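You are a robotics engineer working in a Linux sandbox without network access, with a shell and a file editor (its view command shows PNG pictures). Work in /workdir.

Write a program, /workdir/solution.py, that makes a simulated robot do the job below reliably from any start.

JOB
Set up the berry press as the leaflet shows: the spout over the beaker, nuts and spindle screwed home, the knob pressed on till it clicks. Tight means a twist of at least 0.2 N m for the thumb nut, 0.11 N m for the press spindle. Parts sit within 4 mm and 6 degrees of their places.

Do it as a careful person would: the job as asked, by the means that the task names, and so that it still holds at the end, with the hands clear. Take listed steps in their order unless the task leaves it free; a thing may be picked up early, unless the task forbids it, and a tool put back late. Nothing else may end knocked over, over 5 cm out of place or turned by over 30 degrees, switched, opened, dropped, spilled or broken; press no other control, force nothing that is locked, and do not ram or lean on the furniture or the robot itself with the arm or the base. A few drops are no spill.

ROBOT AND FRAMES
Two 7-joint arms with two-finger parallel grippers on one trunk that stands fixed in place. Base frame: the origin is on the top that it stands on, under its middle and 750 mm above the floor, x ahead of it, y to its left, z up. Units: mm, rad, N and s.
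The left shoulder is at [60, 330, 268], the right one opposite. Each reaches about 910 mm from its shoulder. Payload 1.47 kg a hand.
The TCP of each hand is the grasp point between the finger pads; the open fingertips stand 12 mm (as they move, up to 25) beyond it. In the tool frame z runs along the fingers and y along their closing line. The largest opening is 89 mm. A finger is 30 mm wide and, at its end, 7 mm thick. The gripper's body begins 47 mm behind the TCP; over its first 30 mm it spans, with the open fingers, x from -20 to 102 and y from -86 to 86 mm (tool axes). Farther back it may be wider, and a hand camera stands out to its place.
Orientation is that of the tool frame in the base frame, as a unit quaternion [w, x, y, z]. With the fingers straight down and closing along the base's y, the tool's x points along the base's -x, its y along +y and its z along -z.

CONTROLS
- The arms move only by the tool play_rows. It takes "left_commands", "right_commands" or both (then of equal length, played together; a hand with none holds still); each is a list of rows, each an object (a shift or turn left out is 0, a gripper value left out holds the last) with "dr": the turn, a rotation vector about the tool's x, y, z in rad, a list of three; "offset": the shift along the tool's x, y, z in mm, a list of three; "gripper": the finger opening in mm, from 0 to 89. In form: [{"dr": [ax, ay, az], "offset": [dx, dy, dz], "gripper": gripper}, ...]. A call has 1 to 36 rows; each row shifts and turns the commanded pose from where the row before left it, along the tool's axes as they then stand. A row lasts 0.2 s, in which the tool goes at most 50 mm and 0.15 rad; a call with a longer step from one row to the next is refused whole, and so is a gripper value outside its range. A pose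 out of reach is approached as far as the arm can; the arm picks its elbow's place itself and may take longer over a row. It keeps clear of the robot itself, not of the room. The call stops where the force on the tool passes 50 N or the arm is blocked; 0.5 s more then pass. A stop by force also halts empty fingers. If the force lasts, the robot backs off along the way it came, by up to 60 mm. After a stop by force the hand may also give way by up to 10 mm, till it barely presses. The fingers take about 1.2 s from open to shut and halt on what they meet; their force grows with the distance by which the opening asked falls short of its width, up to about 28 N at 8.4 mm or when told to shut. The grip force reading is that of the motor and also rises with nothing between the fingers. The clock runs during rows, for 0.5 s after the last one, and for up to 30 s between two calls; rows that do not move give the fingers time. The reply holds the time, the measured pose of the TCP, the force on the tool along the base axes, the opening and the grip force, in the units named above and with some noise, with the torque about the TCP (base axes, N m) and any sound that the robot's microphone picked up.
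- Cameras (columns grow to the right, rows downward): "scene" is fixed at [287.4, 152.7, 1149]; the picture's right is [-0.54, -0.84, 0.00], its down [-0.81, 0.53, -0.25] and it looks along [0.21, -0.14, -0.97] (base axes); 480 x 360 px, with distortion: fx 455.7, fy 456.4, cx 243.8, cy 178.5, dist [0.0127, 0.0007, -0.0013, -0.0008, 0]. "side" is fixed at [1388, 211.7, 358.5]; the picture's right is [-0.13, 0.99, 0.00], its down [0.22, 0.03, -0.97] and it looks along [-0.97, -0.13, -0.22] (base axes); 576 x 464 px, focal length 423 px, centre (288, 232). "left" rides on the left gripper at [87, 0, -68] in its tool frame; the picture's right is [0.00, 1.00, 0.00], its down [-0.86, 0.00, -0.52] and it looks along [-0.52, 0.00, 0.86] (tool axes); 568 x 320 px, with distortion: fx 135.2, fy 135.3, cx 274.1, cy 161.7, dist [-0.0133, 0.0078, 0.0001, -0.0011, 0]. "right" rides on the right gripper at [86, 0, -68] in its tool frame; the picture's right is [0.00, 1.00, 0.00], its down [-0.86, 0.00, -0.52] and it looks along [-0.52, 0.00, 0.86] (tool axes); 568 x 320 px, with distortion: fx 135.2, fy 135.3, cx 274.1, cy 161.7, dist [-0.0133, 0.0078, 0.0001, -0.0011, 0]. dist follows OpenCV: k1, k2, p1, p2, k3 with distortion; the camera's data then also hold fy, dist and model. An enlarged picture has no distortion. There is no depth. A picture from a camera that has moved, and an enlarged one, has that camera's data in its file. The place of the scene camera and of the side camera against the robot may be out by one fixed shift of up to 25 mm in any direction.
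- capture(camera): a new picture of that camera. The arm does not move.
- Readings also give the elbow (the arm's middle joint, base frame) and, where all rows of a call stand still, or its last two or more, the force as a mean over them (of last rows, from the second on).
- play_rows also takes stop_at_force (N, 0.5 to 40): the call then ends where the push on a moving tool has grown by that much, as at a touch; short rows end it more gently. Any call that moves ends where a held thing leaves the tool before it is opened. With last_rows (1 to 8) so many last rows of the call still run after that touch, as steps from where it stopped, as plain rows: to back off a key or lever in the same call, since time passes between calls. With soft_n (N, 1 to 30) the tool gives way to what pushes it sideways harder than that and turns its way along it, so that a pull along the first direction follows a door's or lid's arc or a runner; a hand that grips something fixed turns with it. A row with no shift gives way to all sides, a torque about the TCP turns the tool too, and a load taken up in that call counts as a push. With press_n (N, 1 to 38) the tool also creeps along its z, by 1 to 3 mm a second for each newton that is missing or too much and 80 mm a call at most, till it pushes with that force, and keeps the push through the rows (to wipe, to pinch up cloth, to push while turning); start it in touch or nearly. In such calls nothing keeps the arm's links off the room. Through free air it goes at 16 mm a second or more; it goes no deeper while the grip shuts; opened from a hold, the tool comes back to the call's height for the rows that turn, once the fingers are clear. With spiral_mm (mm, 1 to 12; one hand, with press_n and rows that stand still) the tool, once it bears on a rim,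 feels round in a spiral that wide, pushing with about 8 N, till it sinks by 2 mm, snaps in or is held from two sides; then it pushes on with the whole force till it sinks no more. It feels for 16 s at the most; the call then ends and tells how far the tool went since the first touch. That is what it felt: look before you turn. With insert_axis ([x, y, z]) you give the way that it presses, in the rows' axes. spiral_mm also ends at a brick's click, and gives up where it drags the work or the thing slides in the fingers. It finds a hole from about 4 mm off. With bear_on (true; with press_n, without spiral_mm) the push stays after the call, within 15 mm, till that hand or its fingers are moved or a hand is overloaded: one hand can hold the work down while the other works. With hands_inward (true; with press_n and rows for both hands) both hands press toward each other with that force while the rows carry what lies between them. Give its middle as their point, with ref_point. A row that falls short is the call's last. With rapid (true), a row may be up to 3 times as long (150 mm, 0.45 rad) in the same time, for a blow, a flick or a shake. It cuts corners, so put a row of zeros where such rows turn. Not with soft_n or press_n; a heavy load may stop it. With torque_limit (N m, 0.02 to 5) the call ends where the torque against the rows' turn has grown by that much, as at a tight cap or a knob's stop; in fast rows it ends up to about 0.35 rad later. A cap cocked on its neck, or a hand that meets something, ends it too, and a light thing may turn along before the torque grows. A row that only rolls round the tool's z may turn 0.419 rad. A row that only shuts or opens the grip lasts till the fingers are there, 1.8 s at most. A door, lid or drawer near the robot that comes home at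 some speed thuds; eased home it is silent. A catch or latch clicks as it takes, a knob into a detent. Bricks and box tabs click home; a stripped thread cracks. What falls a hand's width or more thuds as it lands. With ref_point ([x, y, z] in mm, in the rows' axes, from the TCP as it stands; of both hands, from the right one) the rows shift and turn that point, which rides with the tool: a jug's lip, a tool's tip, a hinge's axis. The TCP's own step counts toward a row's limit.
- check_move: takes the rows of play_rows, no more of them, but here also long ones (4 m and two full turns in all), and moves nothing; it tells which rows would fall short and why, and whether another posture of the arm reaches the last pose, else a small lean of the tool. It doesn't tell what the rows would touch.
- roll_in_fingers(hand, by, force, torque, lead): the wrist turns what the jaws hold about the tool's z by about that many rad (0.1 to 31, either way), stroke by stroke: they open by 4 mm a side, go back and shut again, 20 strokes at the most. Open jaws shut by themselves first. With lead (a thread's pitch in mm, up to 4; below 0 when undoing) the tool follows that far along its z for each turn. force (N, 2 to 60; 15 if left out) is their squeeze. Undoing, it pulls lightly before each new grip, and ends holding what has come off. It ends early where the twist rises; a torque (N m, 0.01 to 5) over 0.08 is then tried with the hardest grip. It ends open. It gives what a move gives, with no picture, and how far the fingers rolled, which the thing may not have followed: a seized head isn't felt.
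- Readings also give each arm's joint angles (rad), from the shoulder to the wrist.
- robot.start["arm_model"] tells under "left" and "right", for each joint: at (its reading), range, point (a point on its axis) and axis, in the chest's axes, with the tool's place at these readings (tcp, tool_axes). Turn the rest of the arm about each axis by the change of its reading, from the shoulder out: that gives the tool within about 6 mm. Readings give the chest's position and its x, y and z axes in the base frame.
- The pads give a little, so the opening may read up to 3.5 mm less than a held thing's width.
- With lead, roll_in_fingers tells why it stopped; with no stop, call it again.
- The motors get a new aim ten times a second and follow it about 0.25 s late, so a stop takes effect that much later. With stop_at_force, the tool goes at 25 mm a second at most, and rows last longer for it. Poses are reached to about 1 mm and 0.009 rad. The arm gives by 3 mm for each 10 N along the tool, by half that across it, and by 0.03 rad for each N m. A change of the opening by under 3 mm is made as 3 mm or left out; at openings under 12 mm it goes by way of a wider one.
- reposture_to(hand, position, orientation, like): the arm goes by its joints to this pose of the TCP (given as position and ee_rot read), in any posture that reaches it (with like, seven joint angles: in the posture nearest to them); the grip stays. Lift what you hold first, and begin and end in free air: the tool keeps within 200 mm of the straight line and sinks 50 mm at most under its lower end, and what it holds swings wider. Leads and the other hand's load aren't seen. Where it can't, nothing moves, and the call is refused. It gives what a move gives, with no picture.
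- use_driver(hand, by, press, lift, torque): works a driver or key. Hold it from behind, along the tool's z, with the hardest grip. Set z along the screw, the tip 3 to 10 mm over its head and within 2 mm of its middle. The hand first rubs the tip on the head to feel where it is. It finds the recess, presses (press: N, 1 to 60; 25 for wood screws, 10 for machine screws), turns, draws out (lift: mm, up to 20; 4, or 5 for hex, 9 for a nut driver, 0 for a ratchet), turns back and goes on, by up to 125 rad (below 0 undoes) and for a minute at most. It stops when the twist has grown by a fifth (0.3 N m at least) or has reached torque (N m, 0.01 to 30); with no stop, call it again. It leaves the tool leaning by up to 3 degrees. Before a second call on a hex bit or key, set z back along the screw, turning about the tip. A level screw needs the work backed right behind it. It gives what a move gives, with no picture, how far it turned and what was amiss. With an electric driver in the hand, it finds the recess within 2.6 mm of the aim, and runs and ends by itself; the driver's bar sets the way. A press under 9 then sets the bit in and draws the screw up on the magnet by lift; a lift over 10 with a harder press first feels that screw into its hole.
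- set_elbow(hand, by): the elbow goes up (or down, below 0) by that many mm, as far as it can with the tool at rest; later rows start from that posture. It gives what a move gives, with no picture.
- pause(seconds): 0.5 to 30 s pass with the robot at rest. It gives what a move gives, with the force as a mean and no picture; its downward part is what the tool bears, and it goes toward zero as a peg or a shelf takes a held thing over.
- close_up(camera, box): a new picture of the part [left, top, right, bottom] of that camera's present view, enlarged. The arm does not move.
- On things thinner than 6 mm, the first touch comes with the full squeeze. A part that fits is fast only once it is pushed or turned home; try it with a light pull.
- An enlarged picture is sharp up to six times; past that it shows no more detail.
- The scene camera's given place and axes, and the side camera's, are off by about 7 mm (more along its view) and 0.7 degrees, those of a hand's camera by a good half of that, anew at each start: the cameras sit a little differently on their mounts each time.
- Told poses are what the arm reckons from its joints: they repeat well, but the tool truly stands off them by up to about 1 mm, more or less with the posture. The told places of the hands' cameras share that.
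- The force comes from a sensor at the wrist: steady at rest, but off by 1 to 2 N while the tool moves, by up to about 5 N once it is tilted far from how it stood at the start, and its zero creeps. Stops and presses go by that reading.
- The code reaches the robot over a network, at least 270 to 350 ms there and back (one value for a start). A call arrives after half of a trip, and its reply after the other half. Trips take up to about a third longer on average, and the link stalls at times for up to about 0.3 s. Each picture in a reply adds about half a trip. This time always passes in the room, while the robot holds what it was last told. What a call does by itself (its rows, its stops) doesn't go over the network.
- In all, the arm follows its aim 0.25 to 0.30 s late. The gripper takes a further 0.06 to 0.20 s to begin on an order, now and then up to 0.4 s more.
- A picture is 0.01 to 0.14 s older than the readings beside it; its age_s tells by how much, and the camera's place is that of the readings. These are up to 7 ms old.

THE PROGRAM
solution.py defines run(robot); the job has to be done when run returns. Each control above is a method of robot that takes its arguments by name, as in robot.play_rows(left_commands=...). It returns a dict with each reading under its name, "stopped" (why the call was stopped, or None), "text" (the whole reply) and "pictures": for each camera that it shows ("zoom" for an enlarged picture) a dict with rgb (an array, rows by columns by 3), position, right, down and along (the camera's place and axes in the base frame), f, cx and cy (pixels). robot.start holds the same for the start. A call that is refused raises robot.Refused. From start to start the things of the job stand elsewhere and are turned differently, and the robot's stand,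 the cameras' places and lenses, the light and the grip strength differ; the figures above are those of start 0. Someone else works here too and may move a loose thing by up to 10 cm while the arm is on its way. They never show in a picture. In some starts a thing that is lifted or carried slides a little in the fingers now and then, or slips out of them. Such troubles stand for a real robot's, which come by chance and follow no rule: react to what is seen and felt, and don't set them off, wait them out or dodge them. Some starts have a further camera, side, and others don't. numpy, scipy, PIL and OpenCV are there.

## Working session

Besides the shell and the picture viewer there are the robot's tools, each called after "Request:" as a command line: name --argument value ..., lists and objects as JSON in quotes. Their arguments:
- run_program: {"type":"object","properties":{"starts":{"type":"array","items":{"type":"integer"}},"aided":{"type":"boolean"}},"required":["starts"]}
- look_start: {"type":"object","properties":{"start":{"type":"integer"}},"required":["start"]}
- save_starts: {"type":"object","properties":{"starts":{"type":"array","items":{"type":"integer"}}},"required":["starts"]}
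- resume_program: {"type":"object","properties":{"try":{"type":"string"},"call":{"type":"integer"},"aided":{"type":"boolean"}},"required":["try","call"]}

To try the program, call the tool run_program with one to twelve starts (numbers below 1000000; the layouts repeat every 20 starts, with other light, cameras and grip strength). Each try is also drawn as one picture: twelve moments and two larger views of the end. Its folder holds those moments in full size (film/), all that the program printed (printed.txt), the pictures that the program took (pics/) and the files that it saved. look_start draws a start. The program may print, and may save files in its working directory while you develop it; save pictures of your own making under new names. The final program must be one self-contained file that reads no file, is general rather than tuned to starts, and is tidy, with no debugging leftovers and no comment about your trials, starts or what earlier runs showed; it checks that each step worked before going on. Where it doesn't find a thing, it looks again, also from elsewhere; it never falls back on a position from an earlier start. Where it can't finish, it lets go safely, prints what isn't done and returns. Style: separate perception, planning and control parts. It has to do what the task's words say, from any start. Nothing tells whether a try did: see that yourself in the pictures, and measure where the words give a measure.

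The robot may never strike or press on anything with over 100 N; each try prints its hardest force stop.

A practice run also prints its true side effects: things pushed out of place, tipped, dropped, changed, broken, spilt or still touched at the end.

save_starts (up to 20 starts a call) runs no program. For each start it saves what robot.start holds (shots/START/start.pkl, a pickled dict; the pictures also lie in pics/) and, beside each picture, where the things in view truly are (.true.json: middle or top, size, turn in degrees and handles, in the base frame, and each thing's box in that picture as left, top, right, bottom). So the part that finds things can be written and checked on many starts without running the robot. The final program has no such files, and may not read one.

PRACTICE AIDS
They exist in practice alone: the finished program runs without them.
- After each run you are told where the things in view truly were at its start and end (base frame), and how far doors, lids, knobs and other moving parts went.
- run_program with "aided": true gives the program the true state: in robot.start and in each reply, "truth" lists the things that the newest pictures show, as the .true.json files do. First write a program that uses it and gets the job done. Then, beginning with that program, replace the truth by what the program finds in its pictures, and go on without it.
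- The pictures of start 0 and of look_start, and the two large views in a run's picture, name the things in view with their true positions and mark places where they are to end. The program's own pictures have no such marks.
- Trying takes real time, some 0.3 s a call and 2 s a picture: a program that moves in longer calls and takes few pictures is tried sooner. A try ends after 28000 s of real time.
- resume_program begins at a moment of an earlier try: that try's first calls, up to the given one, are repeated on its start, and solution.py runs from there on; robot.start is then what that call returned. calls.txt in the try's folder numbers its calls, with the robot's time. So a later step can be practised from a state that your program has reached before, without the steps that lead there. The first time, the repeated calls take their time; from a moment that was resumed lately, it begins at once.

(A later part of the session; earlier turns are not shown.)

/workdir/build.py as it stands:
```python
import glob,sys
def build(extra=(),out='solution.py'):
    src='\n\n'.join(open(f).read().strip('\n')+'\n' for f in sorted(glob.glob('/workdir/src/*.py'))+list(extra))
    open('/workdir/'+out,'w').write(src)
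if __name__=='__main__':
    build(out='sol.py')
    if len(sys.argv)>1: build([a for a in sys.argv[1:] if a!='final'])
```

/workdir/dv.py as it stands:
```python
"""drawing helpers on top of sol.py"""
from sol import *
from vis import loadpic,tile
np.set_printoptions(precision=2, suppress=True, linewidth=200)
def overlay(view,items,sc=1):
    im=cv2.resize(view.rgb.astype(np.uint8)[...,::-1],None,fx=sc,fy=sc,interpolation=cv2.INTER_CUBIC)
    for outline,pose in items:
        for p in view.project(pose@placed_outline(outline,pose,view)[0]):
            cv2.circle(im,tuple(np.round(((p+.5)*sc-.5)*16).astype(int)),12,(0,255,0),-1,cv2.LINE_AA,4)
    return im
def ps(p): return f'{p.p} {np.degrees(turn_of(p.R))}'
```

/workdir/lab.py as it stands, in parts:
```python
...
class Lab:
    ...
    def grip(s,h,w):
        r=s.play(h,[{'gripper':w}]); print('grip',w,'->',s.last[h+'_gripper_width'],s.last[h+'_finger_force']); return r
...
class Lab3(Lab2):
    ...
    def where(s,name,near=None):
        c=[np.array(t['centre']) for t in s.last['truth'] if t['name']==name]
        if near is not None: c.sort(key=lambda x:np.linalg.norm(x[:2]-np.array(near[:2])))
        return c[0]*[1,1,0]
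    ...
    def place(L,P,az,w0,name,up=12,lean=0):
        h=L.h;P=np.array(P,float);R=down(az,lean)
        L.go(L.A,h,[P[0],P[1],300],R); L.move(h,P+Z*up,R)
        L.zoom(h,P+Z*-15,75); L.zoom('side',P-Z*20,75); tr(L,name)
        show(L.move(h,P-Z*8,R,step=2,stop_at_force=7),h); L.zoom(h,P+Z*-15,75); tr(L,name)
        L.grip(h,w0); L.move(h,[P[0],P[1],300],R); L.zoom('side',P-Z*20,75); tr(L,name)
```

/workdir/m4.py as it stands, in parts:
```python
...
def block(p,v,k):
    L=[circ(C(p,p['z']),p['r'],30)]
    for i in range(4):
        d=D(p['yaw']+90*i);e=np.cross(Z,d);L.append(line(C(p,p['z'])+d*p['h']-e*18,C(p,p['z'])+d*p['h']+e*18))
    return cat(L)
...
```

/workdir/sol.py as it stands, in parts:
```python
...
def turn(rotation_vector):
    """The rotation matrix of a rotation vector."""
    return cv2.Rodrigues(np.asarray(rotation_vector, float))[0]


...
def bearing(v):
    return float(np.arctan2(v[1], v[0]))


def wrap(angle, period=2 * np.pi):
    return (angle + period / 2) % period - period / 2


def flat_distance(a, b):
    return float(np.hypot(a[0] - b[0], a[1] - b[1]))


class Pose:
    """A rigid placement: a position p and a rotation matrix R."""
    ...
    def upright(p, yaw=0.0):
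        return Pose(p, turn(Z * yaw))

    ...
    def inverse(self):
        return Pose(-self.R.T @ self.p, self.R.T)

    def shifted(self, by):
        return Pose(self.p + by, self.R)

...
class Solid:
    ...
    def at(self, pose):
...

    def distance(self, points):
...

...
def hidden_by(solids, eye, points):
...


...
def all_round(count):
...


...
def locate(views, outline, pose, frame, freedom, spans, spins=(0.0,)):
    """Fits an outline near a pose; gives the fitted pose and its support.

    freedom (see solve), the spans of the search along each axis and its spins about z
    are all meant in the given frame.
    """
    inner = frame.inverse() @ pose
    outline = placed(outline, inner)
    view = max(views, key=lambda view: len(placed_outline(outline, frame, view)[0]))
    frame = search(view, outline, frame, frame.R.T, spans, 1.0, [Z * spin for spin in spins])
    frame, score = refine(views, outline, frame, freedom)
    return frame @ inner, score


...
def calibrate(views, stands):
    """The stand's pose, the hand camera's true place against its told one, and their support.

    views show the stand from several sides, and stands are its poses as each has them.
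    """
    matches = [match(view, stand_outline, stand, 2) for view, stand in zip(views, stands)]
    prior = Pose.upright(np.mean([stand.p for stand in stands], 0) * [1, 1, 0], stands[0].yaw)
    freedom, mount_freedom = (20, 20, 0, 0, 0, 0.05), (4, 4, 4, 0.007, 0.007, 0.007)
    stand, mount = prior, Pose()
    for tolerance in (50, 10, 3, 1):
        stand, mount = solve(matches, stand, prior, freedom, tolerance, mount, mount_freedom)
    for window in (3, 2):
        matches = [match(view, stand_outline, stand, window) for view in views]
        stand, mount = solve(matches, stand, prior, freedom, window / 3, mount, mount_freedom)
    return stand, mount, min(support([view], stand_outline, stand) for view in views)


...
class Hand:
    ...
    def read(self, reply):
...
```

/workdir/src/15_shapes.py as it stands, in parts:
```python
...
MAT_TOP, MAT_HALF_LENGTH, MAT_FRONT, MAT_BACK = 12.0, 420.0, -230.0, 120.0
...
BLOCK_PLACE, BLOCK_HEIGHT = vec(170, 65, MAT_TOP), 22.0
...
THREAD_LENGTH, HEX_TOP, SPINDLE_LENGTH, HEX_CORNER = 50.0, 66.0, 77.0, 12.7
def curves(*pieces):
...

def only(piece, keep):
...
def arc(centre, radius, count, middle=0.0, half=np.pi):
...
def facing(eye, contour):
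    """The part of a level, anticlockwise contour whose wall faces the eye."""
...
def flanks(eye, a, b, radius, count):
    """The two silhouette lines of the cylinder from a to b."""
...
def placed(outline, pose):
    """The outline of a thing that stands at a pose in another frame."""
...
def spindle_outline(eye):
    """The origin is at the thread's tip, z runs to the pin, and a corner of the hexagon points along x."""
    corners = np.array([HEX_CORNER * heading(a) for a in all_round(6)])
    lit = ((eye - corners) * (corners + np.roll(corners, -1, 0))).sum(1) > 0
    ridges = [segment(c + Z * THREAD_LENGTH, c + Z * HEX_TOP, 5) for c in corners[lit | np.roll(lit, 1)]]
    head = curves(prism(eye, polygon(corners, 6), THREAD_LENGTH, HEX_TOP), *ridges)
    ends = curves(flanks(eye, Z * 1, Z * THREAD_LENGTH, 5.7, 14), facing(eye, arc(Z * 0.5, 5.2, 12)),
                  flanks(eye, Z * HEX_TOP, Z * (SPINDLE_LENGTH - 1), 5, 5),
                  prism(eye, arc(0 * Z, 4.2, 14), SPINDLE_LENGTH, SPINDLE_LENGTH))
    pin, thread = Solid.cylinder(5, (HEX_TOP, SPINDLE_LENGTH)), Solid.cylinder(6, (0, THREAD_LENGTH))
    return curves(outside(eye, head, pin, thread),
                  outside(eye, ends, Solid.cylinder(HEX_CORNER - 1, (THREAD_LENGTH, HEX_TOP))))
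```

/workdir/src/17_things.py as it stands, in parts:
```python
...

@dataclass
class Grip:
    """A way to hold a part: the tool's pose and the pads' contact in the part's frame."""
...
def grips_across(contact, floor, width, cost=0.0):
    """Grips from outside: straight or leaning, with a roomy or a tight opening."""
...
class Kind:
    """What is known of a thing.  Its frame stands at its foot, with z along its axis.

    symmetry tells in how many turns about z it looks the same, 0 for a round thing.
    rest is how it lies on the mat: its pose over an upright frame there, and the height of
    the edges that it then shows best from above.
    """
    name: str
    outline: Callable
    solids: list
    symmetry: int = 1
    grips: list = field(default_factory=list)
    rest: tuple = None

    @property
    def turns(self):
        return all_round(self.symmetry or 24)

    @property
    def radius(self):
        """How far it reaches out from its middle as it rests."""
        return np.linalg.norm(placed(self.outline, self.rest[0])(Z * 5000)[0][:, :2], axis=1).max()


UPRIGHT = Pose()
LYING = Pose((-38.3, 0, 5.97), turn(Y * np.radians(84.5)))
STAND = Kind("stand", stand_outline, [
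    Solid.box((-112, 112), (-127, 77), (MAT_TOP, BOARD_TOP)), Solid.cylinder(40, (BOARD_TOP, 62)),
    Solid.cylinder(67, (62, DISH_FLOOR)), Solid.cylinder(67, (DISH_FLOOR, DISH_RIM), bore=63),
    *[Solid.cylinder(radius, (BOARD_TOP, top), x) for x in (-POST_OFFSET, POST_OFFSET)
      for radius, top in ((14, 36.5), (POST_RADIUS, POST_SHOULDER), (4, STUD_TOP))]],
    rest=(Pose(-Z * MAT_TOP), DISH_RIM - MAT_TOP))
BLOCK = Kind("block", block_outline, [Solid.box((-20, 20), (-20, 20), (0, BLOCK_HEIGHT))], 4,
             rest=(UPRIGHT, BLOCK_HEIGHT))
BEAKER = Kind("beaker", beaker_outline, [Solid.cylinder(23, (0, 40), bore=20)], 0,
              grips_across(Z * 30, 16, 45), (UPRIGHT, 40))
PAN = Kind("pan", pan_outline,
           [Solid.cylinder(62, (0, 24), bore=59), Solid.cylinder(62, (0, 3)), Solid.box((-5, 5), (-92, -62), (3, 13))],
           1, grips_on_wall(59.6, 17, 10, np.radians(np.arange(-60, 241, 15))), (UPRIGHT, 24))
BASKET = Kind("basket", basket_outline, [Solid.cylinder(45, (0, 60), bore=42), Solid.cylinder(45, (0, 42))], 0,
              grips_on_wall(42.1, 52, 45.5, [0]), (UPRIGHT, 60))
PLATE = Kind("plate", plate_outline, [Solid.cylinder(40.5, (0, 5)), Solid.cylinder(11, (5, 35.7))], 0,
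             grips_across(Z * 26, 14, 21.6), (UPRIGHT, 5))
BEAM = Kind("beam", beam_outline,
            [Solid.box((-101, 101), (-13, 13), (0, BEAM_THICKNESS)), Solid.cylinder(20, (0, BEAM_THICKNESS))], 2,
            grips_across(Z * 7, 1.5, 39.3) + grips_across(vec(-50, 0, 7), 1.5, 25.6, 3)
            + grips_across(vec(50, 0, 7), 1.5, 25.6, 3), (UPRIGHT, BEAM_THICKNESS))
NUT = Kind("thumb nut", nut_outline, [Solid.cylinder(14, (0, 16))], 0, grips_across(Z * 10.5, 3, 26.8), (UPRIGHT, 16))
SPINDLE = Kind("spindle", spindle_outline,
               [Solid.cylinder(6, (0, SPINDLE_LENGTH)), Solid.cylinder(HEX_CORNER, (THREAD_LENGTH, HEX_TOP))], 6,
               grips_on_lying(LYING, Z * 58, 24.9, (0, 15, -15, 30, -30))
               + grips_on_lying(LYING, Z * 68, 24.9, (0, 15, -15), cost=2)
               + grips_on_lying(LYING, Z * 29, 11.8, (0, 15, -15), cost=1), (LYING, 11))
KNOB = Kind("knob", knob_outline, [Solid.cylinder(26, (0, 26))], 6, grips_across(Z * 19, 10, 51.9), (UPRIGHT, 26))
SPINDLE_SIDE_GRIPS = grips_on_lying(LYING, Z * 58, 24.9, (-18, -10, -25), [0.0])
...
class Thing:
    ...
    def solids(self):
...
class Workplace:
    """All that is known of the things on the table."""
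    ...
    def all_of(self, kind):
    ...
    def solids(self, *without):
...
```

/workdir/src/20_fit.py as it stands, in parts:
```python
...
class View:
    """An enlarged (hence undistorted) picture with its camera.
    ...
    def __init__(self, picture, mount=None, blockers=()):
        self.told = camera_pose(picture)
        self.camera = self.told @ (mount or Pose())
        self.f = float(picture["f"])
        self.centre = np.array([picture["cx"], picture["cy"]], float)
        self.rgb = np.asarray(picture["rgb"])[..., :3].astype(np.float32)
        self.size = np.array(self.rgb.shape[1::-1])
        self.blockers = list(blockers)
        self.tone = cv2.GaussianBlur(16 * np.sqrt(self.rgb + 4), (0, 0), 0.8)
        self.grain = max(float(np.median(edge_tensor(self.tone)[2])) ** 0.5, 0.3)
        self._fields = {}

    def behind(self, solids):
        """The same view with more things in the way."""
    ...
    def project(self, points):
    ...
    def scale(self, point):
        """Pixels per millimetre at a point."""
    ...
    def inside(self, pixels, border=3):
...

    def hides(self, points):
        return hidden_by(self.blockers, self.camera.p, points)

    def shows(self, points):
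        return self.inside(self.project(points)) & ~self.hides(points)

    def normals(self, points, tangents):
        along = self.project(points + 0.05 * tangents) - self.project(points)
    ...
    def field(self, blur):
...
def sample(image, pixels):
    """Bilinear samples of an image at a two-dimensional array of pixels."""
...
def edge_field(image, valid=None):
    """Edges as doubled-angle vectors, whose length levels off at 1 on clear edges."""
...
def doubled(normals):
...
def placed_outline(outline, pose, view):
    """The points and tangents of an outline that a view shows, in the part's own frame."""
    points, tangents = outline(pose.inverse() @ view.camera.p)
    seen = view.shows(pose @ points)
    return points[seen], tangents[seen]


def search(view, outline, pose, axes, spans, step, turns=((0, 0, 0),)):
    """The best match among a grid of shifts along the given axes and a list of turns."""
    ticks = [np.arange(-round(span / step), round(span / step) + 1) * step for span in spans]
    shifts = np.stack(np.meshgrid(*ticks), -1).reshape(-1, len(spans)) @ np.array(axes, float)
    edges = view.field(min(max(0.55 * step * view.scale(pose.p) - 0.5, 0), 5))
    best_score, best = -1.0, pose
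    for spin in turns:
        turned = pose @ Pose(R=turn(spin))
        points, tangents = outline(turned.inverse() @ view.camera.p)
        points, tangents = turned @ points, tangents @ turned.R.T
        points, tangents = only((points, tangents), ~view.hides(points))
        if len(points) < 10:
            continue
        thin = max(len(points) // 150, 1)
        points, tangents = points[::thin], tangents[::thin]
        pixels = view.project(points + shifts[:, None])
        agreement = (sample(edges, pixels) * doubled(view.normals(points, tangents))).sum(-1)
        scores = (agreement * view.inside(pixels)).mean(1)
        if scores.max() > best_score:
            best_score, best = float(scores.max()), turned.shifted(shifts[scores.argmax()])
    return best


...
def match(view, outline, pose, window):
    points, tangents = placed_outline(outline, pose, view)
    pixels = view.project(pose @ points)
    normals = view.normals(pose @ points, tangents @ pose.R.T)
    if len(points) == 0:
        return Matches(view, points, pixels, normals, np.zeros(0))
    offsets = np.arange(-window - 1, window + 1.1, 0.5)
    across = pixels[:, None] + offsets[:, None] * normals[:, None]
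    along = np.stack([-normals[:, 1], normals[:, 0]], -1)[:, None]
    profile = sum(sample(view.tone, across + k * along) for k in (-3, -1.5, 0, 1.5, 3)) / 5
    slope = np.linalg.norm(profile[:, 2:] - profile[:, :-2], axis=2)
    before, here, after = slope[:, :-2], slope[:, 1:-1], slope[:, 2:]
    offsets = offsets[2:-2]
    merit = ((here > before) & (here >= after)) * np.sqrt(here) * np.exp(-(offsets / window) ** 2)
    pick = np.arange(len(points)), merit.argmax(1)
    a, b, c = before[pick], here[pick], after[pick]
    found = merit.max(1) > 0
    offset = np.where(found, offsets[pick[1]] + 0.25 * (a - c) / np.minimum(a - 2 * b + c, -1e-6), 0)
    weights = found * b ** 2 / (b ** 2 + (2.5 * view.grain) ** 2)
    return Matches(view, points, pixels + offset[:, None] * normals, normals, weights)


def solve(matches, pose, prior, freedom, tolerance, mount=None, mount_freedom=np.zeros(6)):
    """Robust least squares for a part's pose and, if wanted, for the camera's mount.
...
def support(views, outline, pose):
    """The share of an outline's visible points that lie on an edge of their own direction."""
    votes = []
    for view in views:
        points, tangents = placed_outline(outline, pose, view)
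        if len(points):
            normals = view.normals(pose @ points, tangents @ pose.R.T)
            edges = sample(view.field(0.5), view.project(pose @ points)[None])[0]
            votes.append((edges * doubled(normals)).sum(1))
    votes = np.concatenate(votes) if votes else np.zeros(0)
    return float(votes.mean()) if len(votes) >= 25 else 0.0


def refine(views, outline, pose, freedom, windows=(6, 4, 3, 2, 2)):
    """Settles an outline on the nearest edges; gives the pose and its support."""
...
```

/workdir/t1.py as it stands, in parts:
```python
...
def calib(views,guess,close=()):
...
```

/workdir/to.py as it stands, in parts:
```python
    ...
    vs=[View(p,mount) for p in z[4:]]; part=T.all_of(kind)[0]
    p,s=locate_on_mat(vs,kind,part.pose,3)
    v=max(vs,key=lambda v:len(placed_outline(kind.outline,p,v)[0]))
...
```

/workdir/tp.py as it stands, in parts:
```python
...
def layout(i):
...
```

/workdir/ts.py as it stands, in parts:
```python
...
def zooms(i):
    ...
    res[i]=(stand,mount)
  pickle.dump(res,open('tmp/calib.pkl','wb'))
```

View /workdir/tmp/a.png

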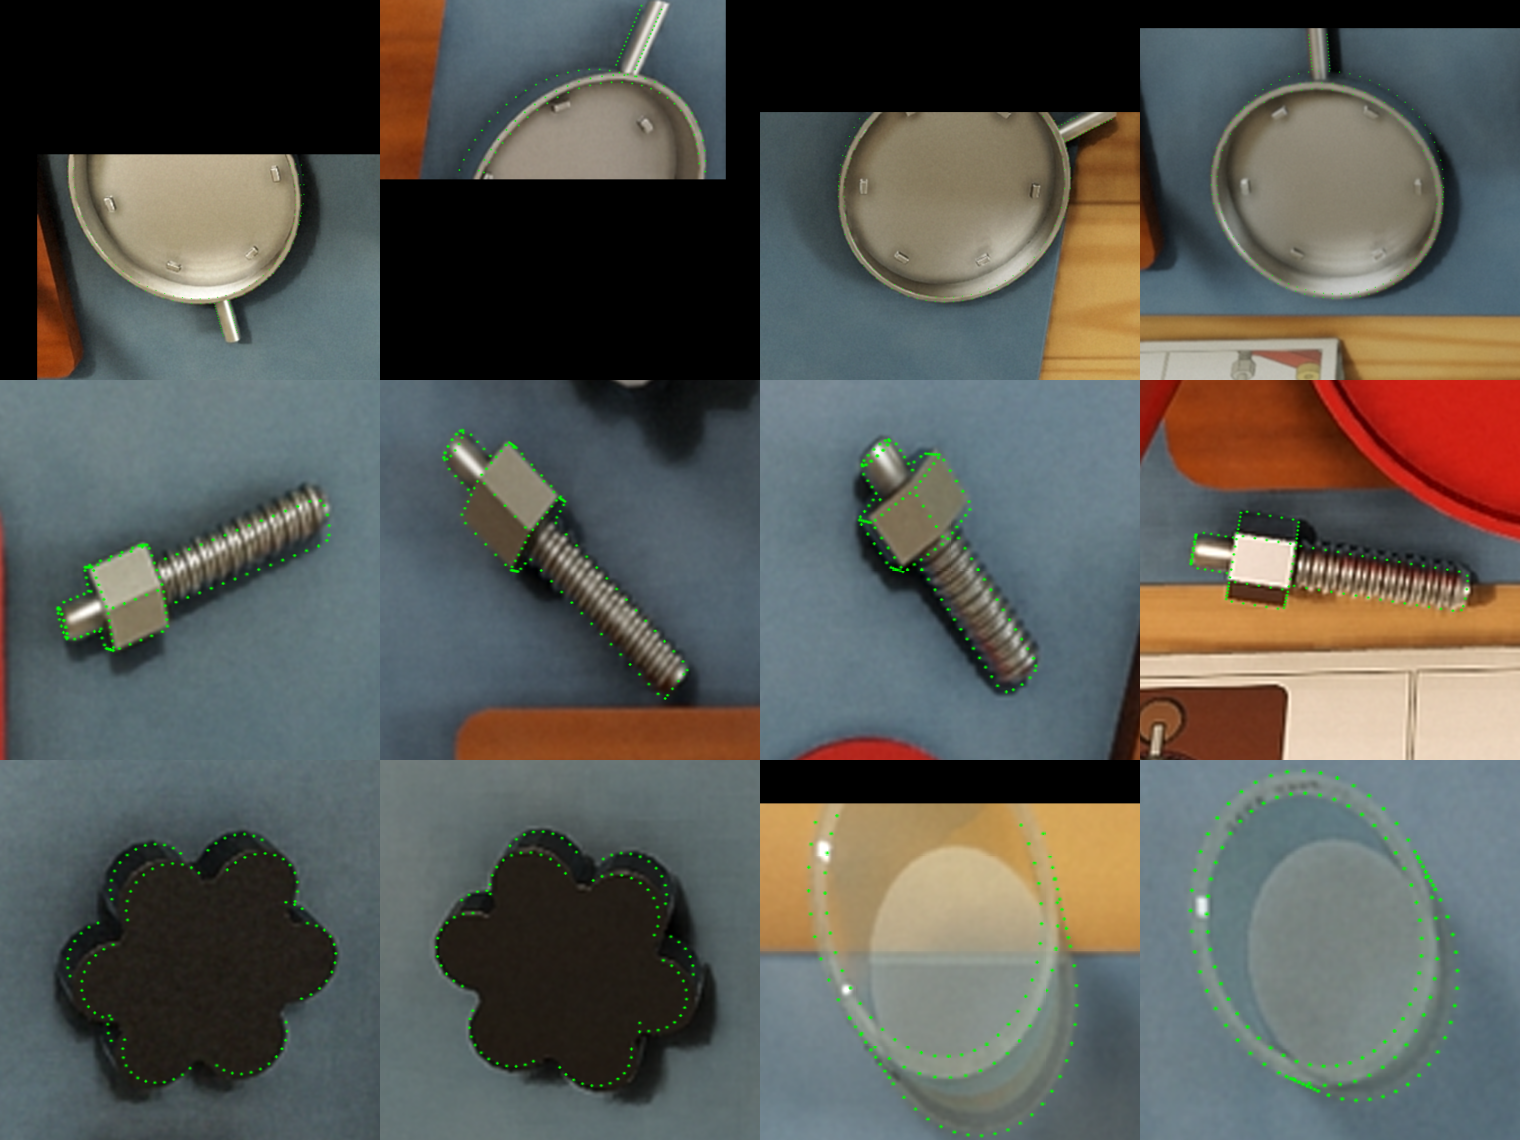

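```bash
cd /workdir && python3 - <<'E'
s=open('src/15_shapes.py').read()
s=s.replace('''    ends = curves(flanks(eye, Z * 1, Z * THREAD_LENGTH, 5.7, 14), facing(eye, arc(Z * 0.5, 5.2, 12)),
                  flanks(eye, Z * HEX_TOP, Z * (SPINDLE_LENGTH - 1), 5, 5),
''','''    ribs = [arc(Z * z, 5.5, 4, bearing(eye), 1.2) for z in np.arange(3, THREAD_LENGTH - 2, 3.7)]
    ends = curves(*ribs, facing(eye, arc(Z * 0.5, 5.2, 16)), flanks(eye, Z * HEX_TOP, Z * (SPINDLE_LENGTH - 1), 5, 5),
''')
open('src/15_shapes.py','w').write(s)

s=open('src/20_fit.py').read()
a=s.index('def search(');b=s.index('@dataclass\nclass Matches')
s=s[:a]+'''def search(views, outline, pose, spans, spins=(0.0,), step=1.0):
    """The best match among a grid of shifts along a pose's own axes and a list of spins about its z."""
    ticks = [np.arange(-round(span / step), round(span / step) + 1) * step for span in spans]
    shifts = np.stack(np.meshgrid(*ticks), -1).reshape(-1, 3) @ pose.R.T
    scores = np.zeros((len(spins), len(shifts)))
    for view in views:
        edges = view.field(np.clip(0.55 * step * view.scale(pose.p) - 0.5, 0, 5))
        for k, spin in enumerate(spins):
            turned = pose.turned(spin)
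            points, tangents = placed_outline(outline, turned, view)
            pixels = view.project(turned @ points + shifts[:, None])
            normals = view.normals(turned @ points, tangents @ turned.R.T)
            scores[k] += ((sample(edges, pixels) * doubled(normals)).sum(-1) * view.inside(pixels)).sum(1)
    spin, shift = np.unravel_index(scores.argmax(), scores.shape)
    return pose.turned(spins[spin]).shifted(shifts[shift])


'''+s[b:]
s=s.replace('''    seen = view.shows(pose @ points)
    return points[seen], tangents[seen]
''','''    return only((points, tangents), view.shows(pose @ points))
''')
s=s.replace('''        if len(points):
            normals = view.normals(pose @ points, tangents @ pose.R.T)
            edges = sample(view.field(0.5), view.project(pose @ points)[None])[0]
            votes.append((edges * doubled(normals)).sum(1))
    votes = np.concatenate(votes) if votes else np.zeros(0)
    return float(votes.mean()) if len(votes) >= 25 else 0.0
''','''        normals = view.normals(pose @ points, tangents @ pose.R.T)
        edges = sample(view.field(max(0.25 * view.scale(pose.p), 0.5)), view.project(pose @ points)[None])[0]
        votes += list((edges * doubled(normals)).sum(1))
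    return float(np.mean(votes)) if len(votes) >= 25 else 0.0
''')
s=s.replace('''    def hides(self, points):
        return hidden_by(self.blockers, self.camera.p, points)

    def shows(self, points):
        return self.inside(self.project(points)) & ~self.hides(points)
''','''    def shows(self, points):
        seen = self.inside(self.project(points))
        return seen & ~hidden_by(self.blockers, self.camera.p, points) if seen.any() else seen
''')
s=s.replace('''        self.rgb = np.asarray(picture["rgb"])[..., :3].astype(np.float32)
        self.size = np.array(self.rgb.shape[1::-1])
''','''        rgb = np.asarray(picture["rgb"])[..., :3].astype(np.float32)
        self.size = np.array(rgb.shape[1::-1])
''').replace("16 * np.sqrt(self.rgb + 4)","16 * np.sqrt(rgb + 4)")
open('src/20_fit.py','w').write(s)

s=open('dv.py').read()
s=s.replace("view.rgb.astype(np.uint8)","np.clip((view.tone/16)**2-4,0,255).astype(np.uint8)")
open('dv.py','w').write(s)

s=open('src/17_things.py').read()
s=s.replace('''    the edges that it then shows best from above.
''','''    the edges that it then shows best from above.  plain is the support that its outline
    needs for a sighting.
''')
s=s.replace("    rest: tuple = None\n","    rest: tuple = None\n    plain: float = 0.6\n")
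s=s.replace("(UPRIGHT, 40))","(UPRIGHT, 40), 0.45)").replace("(LYING, 11))","(LYING, 11), 0.45)")
s=s.replace('''6, grips_across(Z * 19, 10, 51.9), (UPRIGHT, 26))''','''6,
            grips_across(Z * 19, 10, 51.9), (UPRIGHT, 26), 0.42)''')
s=s.replace("DISH_RIM - MAT_TOP))","DISH_RIM - MAT_TOP), plain=0.45)")
s=s.replace('''    @property
    def radius(self):
        """How far it reaches out from its middle as it rests."""
        return np.linalg.norm(placed(self.outline, self.rest[0])(Z * 5000)[0][:, :2], axis=1).max()
''','''    @property
    def top_view(self):
        """Its edges from straight above as it rests."""
        return placed(self.outline, self.rest[0])(Z * 5000)

    @property
    def radius(self):
        return np.linalg.norm(self.top_view[0][:, :2], axis=1).max()
''')
open('src/17_things.py','w').write(s)
E
cat > src/25_find.py <<'E'
# ======================================================================================
# Perception: finding things, and telling exactly where they are
# ======================================================================================

CELL = 1.5


def locate(views, outline, pose, frame, freedom, spans, spins=(0.0,)):
    """Fits an outline near a pose; gives the fitted pose and its support.

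    freedom (see solve), the spans of the search along each axis and its spins about z
    are all meant in the given frame.
    """
    inner = frame.inverse() @ pose
    outline = placed(outline, inner)
    views = [view for view in views if len(placed_outline(outline, frame, view)[0])]
    if not views:
        return pose, 0.0
    frame, score = refine(views, outline, search(views, outline, frame, spans, spins), freedom)
    return frame @ inner, score


def spins_for(kind, sweep):
    """Spins in steps of 1.5 mm at a thing's rim, as far as sweep mm either way."""
    return np.arange(-sweep, sweep + 0.1, 1.5) / kind.radius if kind.symmetry else [0.0]


def rests_on_mat(kind, pose):
    footing = pose @ kind.rest[0].inverse()
    return abs(footing.p[2] - MAT_TOP) < 4 and footing.tilt < 0.1


def locate_part(views, kind, pose):
    """Fits a part that lies or stands near a pose; gives the fitted pose, or None."""
    frame = Pose(np.mean([solid.at(pose).pose.p for solid in kind.solids], 0))
    lift, lean = (0.5, 0.003) if rests_on_mat(kind, pose) else (1.0, 0.01)
    freedom = (4, 4, lift, lean, lean, 0.1 * bool(kind.symmetry))
    pose, score = locate(views, kind.outline, pose, frame, freedom, (5, 5, 0), spins_for(kind, 6))
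    return pose, score


def locate_in_hand(view, kind, pose, grip, tool, turned_over):
    """Fits a held part.  It may have slid down between the pads, and so also aside once it is turned over."""
    frame = Pose.upright(pose @ grip.contact, bearing(np.cross(tool.R[:, 1], Z)))
    aside, lean = (3.0, 0.02) if turned_over else (0.4, 0.006)
    freedom = (aside, 1, 4, 0.006, lean, 0.02 * bool(kind.symmetry))
    return locate([view], kind.outline, pose, frame, freedom, (2 + 2 * aside, 2, 10), spins_for(kind, 3))


def locate_seat(view, seat):
    """How far a view has a seat from where it is taken to be, as a motion in the base frame."""
    mouth = seat.place.p + Z * seat.entry

    def landmarks(eye):
        edges = seat.base.kind.outline(eye)
        return only(edges, np.abs(edges[0][:, 2] - mouth[2]) < 55)

    base = seat.base.pose
    pose, score = locate([view], landmarks, base, Pose(base @ mouth), (1.5, 1.5, 0.5, 0, 0, 0.01), (3, 3, 0))
    return pose @ base.inverse() if score > 0.35 else Pose()


def footprint(view, height):
    """The first and the last cell of the part of a level plane that a view takes in."""
    rays = np.c_[(view.size * [[0, 0], [0, 1], [1, 0], [1, 1]] - view.centre) / view.f, np.ones(4)] @ view.camera.R.T
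    descent = np.maximum(-rays[:, 2:], 0.55 * np.linalg.norm(rays, axis=1, keepdims=True))
    cells = ((view.camera.p + rays * (view.camera.p[2] - height) / descent)[:, :2] / CELL).astype(int)
    return cells.min(0), cells.max(0)


def level_edges(views, height):
    """The views' edges laid onto a level plane; gives the number of the first cell, and the cells."""
    bounds = np.array([footprint(view, height) for view in views])
    first = bounds[:, 0].min(0)
    shape = (bounds[:, 1].max(0) - first)[::-1]
    total, count = np.zeros((*shape, 2), np.float32), np.zeros(shape, np.float32)
    for view, (low, high) in zip(views, bounds):
        xs, ys = np.meshgrid(np.arange(low[0], high[0]) * CELL, np.arange(low[1], high[1]) * CELL)
        points = np.dstack([xs, ys, np.full(xs.shape, height)])
        pixels = view.project(points)
        valid = view.inside(pixels, 4)
        image = sample(cv2.GaussianBlur(view.tone, (0, 0), 0.4 * CELL * view.scale(points[valid].mean(0))), pixels)
        part = np.s_[low[1] - first[1]:high[1] - first[1], low[0] - first[0]:high[0] - first[0]]
        total[part] += edge_field(image, valid) * valid[..., None]
        count[part] += valid
    return first, cv2.GaussianBlur(total / np.maximum(count, 1)[..., None], (0, 0), 0.6)


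def candidates(views, kind, solids, count):
    """The poses, clear of the solids, in which a thing's level edges best match those in the views."""
    rest, level = kind.rest
    first, edges = level_edges(views, MAT_TOP + level)
    points, tangents = kind.top_view
    points, tangents = only((points, tangents), (np.abs(points[:, 2] - level) < 8) & (np.abs(tangents[:, 2]) < 0.5))
    half = int(np.linalg.norm(points[:, :2], axis=1).max() / CELL) + 2
    edges = np.pad(edges, ((half, half), (half, half), (0, 0)))
    looks_round = np.abs((points * tangents).sum(1)).max() < 0.1
    yaws = [0.0] if looks_round else np.arange(0, 2 * np.pi / (1 if rest.tilt > 0.1 else kind.symmetry), 3 / half)
    scores, best_yaws = -np.inf, 0.0
    for yaw in yaws:
        R = turn(Z * yaw)
        template = np.zeros((2 * half + 1, 2 * half + 1, 2), np.float32)
        cells = np.round(points @ R.T / CELL).astype(int) + half
        np.add.at(template, (cells[:, 1], cells[:, 0]), doubled(np.cross(tangents @ R.T, Z)) / len(points))
        score = cv2.matchTemplate(edges, template, cv2.TM_CCORR)
        scores, best_yaws = np.maximum(scores, score), np.where(score > scores, yaw, best_yaws)
    rows, columns = np.nonzero((scores == cv2.dilate(scores, np.ones((13, 13)))) & (scores > 0.4 * scores.max()))
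    spots = np.c_[(np.c_[columns, rows] + first) * CELL, np.full(len(rows), MAT_TOP)]
    room = np.min([np.full(len(spots), np.inf)] + [solid.distance(spots + 2 * Z) for solid in solids], 0)
    free = np.nonzero(room > kind.solids[0].half[:2].min() - 4)[0]
    for k in free[np.argsort(-scores[rows[free], columns[free]])][:count]:
        pose = Pose.upright(spots[k], best_yaws[rows[k], columns[k]]) @ rest
        if looks_round and kind.symmetry:
            near = [view for view in views if len(placed_outline(kind.outline, pose, view)[0])]
            pose = search(near, kind.outline, pose, (2, 2, 0), all_round(120), 2.0)
        yield pose


def best_sighting(sightings, kind):
    pose, score = max(sightings, key=lambda sighting: sighting[1], default=(None, 0.0))
    return pose if score > kind.plain else None


def find_stand(view):
    """The stand's pose, or None."""
    poses = [search([view], stand_outline, pose, (6, 6, 12), (-0.02, 0, 0.02), 1.5)
             for pose in candidates([view], STAND, [], 3)]
    freedom = (5, 5, 10, 0.01, 0.01, 0.03)
    return best_sighting([refine([view], stand_outline, pose, freedom, (3, 2, 2)) for pose in poses], STAND)


def find_part(views, part, workplace):
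    """A part's pose: where it was, or else wherever the views show one of its kind; or None."""
    kind, others = part.kind, workplace.solids(part)
    views = [view.behind(others) for view in views]
    there = part.pose and best_sighting([locate_part(views, kind, part.pose)], kind)
    return there or best_sighting([locate_part(views, kind, pose) for pose in candidates(views, kind, others, 4)], kind)


def calibrate(views, stands):
    """The stand's pose, the hand camera's true place against its told one, and their support.

    views show the stand from several sides, and stands are its poses as each has them.
    """
    matches = [match(view, stand_outline, stand, 2) for view, stand in zip(views, stands)]
    prior = Pose.upright(np.mean([stand.p for stand in stands], 0) * [1, 1, 0], stands[0].yaw)
    freedom, mount_freedom = (20, 20, 0, 0, 0, 0.05), (4, 4, 6, 0.007, 0.007, 0.007)
    stand, mount = prior, Pose()
    for tolerance in (50, 10, 3, 1):
        stand, mount = solve(matches, stand, prior, freedom, tolerance, mount, mount_freedom)
    for window in (3, 2):
        matches = [match(view, stand_outline, stand, window) for view in views]
        stand, mount = solve(matches, stand, prior, freedom, window / 3, mount, mount_freedom)
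    return stand, mount, min(support([view], stand_outline, stand) for view in views)
E
python3 build.py; cat > tf.py <<'E'
from ts import *
C=pickle.load(open('tmp/calib.pkl','rb'))
for i in map(int,sys.argv[1:]):
    z=zooms(i); T=layout(i); stand,mount=C[i]; W=Workplace(); W.stand.pose=stand; t=time.time()
    vs=[View(p,mount) for p in z[4:]]
    W.block.pose,s=locate_part([v.behind(W.solids()) for v in vs],BLOCK,stand@Pose(BLOCK_PLACE))
    line=f'{i}'
    for kind in (PAN,BASKET,PLATE,BEAM,KNOB,SPINDLE,NUT,BEAKER):
        views=[v.behind(W.solids()) for v in vs]; good=[];bad=[0]
        for rank,c in enumerate(candidates(views,kind,W.solids(),4)):
            p,s=locate_part(views,kind,c)
            e=min(T.all_of(kind),key=lambda q:flat_distance(q.pose.p,p.p)).pose; d=flat_distance(e.p,p.p)
            yaw=0 if kind.symmetry==0 else np.degrees(wrap((p@kind.rest[0].inverse()).yaw-(e@kind.rest[0].inverse()).yaw,2*np.pi/(1 if kind is SPINDLE else kind.symmetry)))
            if d<5 and abs(yaw)<6: good.append((rank,s,d,yaw,p))
            else: bad.append(s)
        line+=f'|{kind.name[-4:]} '+' '.join(f'#{r} {s:.2f} {d:.1f}'+(f'/{y:.0f}' if y else '') for r,s,d,y,_ in good)+f' x{max(bad):.2f}'
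        for part,tp_ in zip(W.all_of(kind),T.all_of(kind)): part.pose=tp_.pose
    print(line.replace(' 0.',' .').replace('x0.','x.'),'%.0fs'%(time.time()-t),flush=True)
E
export OMP_NUM_THREADS=1 OPENBLAS_NUM_THREADS=1; (python3 tf.py 0 1 2 3 4 5 6 7 8 9 > tmp/o1.txt &  python3 tf.py 10 11 12 13 14 15 16 17 18 19 > tmp/o2.txt; wait; cat tmp/o1.txt tmp/o2.txt)
```

```text
0|pan #0 .72 1.9/-0 x.57|sket #0 .78 .4 x.35|late #0 .95 .7 x.00|beam #0 .93 2.4/0 x.31|knob #0 .66 1.5/1 x.46|ndle  x.25| nut #0 .94 1.9 #1 .82 2.0 x.00|aker #0 .71 1.1 x.28 11s
1|pan #0 .89 2.2/-1 x.48|sket #0 .95 1.8 x.00|late #0 .86 1.7 x.00|beam #0 .95 1.1/-1 x.25|knob #0 .68 1.9/-0 x.25|ndle  x.44| nut #0 .90 1.1 #1 .85 .3 x.00|aker #0 .71 1.9 x.26 12s
2|pan #0 .85 1.5/-2 x.56|sket #0 .94 .9 x.00|late #0 .95 .9 x.00|beam #0 .98 .8/0 x.34|knob #0 .59 .8/0 x.28|ndle  x.29| nut #0 .92 1.5 #1 .94 .2 x.00|aker #0 .73 1.3 x.28 18s
3|pan #0 .81 1.4/-2 x.57|sket #0 .94 .9 x.00|late #0 .77 1.6 x.00|beam #0 .96 1.6/1 x.32|knob #0 .65 2.5/1 x.28|ndle  x.29| nut #0 .96 2.3 #1 .95 1.4 x.00|aker #0 .64 1.5 x.31 17s
4|pan #0 .74 1.0/1 x.55|sket #0 .87 .8 x.34|late #0 .91 .8 x.00|beam #0 .96 .6/-0 x.27|knob #0 .60 1.3/1 x.31|ndle  x.27| nut #0 .90 .5 #1 .93 .6 x.00|aker #0 .60 .7 x.27 19s
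5|pan #0 .79 .8/0 x.54|sket #0 .94 .7 x.38|late #0 .88 1.2 x.00|beam #0 .95 .9/0 x.32|knob #0 .63 1.1/-0 x.30|ndle  x.21| nut #0 .93 .3 #1 .90 .9 x.00|aker #0 .71 .4 x.24 20s
6|pan #0 .75 .5/-0 x.54|sket #0 .86 .6 x.00|late #0 .85 .5 x.00|beam #0 .94 .6/0 x.28|knob #0 .59 .7/-0 x.33|ndle  x.28| nut #0 .90 1.0 #1 .87 .9 x.00|aker #0 .73 .5 x.31 20s
7|pan #0 .84 .5/1 x.59|sket #0 .98 .4 x.00|late #0 .85 1.0 x.00|beam #0 .95 2.1/-0 x.30|knob #0 .61 2.0/1 x.30|ndle  x.50| nut #0 .90 1.3 #1 .92 1.9 x.00|aker #0 .75 .9 x.39 18s
8|pan #0 .80 1.6/-1 x.32|sket #0 .97 1.3 x.38|late #0 .86 .7 x.00|beam #0 .95 1.4/0 x.34|knob #0 .73 .4/-1 x.60|ndle  x.35| nut #0 .93 1.0 #1 .93 1.5 x.00|aker #0 .75 .7 x.25 19s
9|pan #0 .79 .8/0 x.57|sket #0 .97 1.9 x.00|late #0 .93 .7 x.00|beam #0 .97 .9/-0 x.29|knob #0 .66 1.1/1 x.39|ndle  x.18| nut #0 .93 1.5 #1 .91 1.1 x.00|aker #0 .83 2.0 x.27 19s
10|pan #0 .81 1.8/0 x.55|sket #0 .96 1.5 x.34|late #0 .87 1.9 x.00|beam #0 .95 3.5/0 x.35|knob #0 .80 1.9/1 x.62|ndle  x.46| nut #0 .95 2.9 #1 .92 1.9 x.00|aker #0 .75 1.4 x.28 11s
11|pan #0 .77 1.0/0 x.51|sket #0 .96 .7 x.30|late #0 .90 .4 x.00|beam #0 .94 1.0/-1 x.24|knob #0 .47 2.0/1 x.26|ndle  x.35| nut #0 .94 1.3 #1 .90 .8 x.00|aker #0 .62 .9 x.28 13s
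12|pan #0 .85 .5/-2 x.56|sket #0 .99 .4 x.42|late #0 .86 1.0 x.00|beam #0 .98 .6/-0 x.22|knob #0 .61 1.4/0 x.28|ndle  x.27| nut #0 .92 .5 #1 .83 1.1 x.00|aker #0 .63 .5 x.31 15s
13|pan #0 .75 .7/1 x.54|sket #0 .97 .7 x.00|late #0 .96 .1 x.00|beam #0 .96 .9/1 x.00|knob #0 .74 1.2/0 x.67|ndle  x.21| nut #0 .92 .7 #1 .90 1.3 x.00|aker #0 .70 1.5 x.26 17s
14|pan #0 .82 1.0/-2 x.54|sket #0 .92 .7 x.36|late #0 .88 1.1 x.00|beam #0 .95 .6/0 x.33|knob #0 .64 .9/-0 x.56|ndle  x.27| nut #0 .93 1.1 #1 .87 .8 x.00|aker #0 .65 1.1 x.28 18s
15|pan #0 .73 .8/-1 x.55|sket #0 .92 .4 x.35|late #0 .94 1.2 x.00|beam #0 .97 1.0/-0 x.25|knob #0 .54 .8/-1 x.26|ndle  x.31| nut #0 .93 1.3 #1 .84 1.4 x.00|aker #0 .63 1.3 x.29 19s
16|pan #0 .75 .9/-0 x.55|sket #0 .89 1.3 x.36|late #0 .90 1.2 x.00|beam #0 .97 .7/-0 x.32|knob #0 .78 1.6/1 x.63|ndle  x.33| nut #0 .93 1.1 #1 .89 .6 x.00|aker #0 .75 1.0 x.31 20s
17|pan #0 .82 .6/0 x.56|sket #0 .98 .4 x.36|late #0 .93 .7 x.00|beam #0 .95 1.0/-0 x.30|knob #0 .71 1.2/0 x.29|ndle  x.32| nut #0 .96 .3 #1 .94 1.2 x.00|aker #0 .74 1.1 x.18 19s
18|pan #0 .78 .2/-0 x.57|sket #0 .96 .9 x.00|late #0 .87 .3 x.00|beam #0 .96 1.7/-1 x.00|knob #0 .70 1.3/0 x.36|ndle  x.20| nut #0 .94 1.2 #1 .92 .9 x.00|aker #1 .60 .9 x.31 20s
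19|pan #0 .85 1.2/-2 x.51|sket #0 .94 .9 x.21|late #0 .76 1.1 x.00|beam #0 .97 .8/0 x.25|knob #0 .62 1.1/1 x.22|ndle  x.25| nut #0 .93 1.2 #1 .95 .8 x.00|aker #0 .62 .7 x.25 18s
```

```bash
cd /workdir && sed -i 's/p,s=locate_on_mat(vs,kind,part.pose,3)/p,s=locate_part(vs,kind,part.pose)/' to.py && python3 to.py 19:SPINDLE 0:SPINDLE 4:SPINDLE 12:SPINDLE 1:SPINDLE 5:SPINDLE 9:SPINDLE 13:SPINDLE && python3 - <<'E'
from ts import *
C=pickle.load(open('tmp/calib.pkl','rb'))
for i in (0,5):
    z=zooms(i); T=layout(i); stand,mount=C[i]; vs=[View(p,mount) for p in z[4:]]; sp=T.all_of(SPINDLE)[0]
    print(ps(sp.pose@LYING.inverse()))
    for c in candidates(vs,SPINDLE,T.solids(sp),6): print('  ',ps(c@LYING.inverse()),locate_part(vs,SPINDLE,c)[1])
E
```

```text
19:SPINDLE 0.11785730450979258 (np.float64(3.103248412628474), np.float64(0.05069402486406398))
0:SPINDLE 0.08933470880500173 (np.float64(1.4999851142414997), np.float64(0.011992870286679863))
4:SPINDLE 0.12526368046694678 (np.float64(3.671704528211752), np.float64(0.053002596189222005))
12:SPINDLE 0.30553635555591757 (np.float64(1.3387244103461367), np.float64(0.018158804785745185))
1:SPINDLE 0.12059439965655502 (np.float64(1.9280601618344781), np.float64(0.02941685568472964))
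5:SPINDLE 0.15857970492635054 (np.float64(0.5062839557115769), np.float64(0.006481563059924609))
9:SPINDLE 0.25804040998054645 (np.float64(1.6211487877077975), np.float64(0.009247809064996426))
13:SPINDLE 0.11923055977538226 (np.float64(1.0065747813113106), np.float64(0.005249740232795354))
[561.   8.  12.] [-0. -0.  1.]
   [564.  -22.5  12. ] [ -0.     0.   -92.62] 0.24823743576822324
   [177.    7.5  12. ] [  0.    -0.   -54.42] 0.11849190219924619
   [ 166.5 -307.5   12. ] [  0.    -0.   -35.32] 0.2447245602116977
   [ 142.5 -283.5   12. ] [  0.    -0.   127.32] 0.24606432025458497
   [298.5 169.5  12. ] [  0.    -0.   127.32] 0.15056093547261
   [ 132.  -301.5   12. ] [  0.     0.   152.79] 0.15939948089860662
[477. 296.  12.] [-0.  0. 45.]
   [501.  325.5  12. ] [   0.      0.   -137.18] 0.20725555945439056
   [151.5  -4.5  12. ] [  0.    -0.   140.06] 0.18134223527028054
   [463.5 264.   12. ] [ -0.    -0.   -48.06] 0.18007684720055323
   [460.5 313.5  12. ] [ -0.     0.   133.69] 0.1350178119164625
   [450.  304.5  12. ] [  0.    -0.   127.32] 0.24443478625898185
   [ 166.5 -306.    12. ] [  0.    -0.   -35.32] 0.1787760175134916
```

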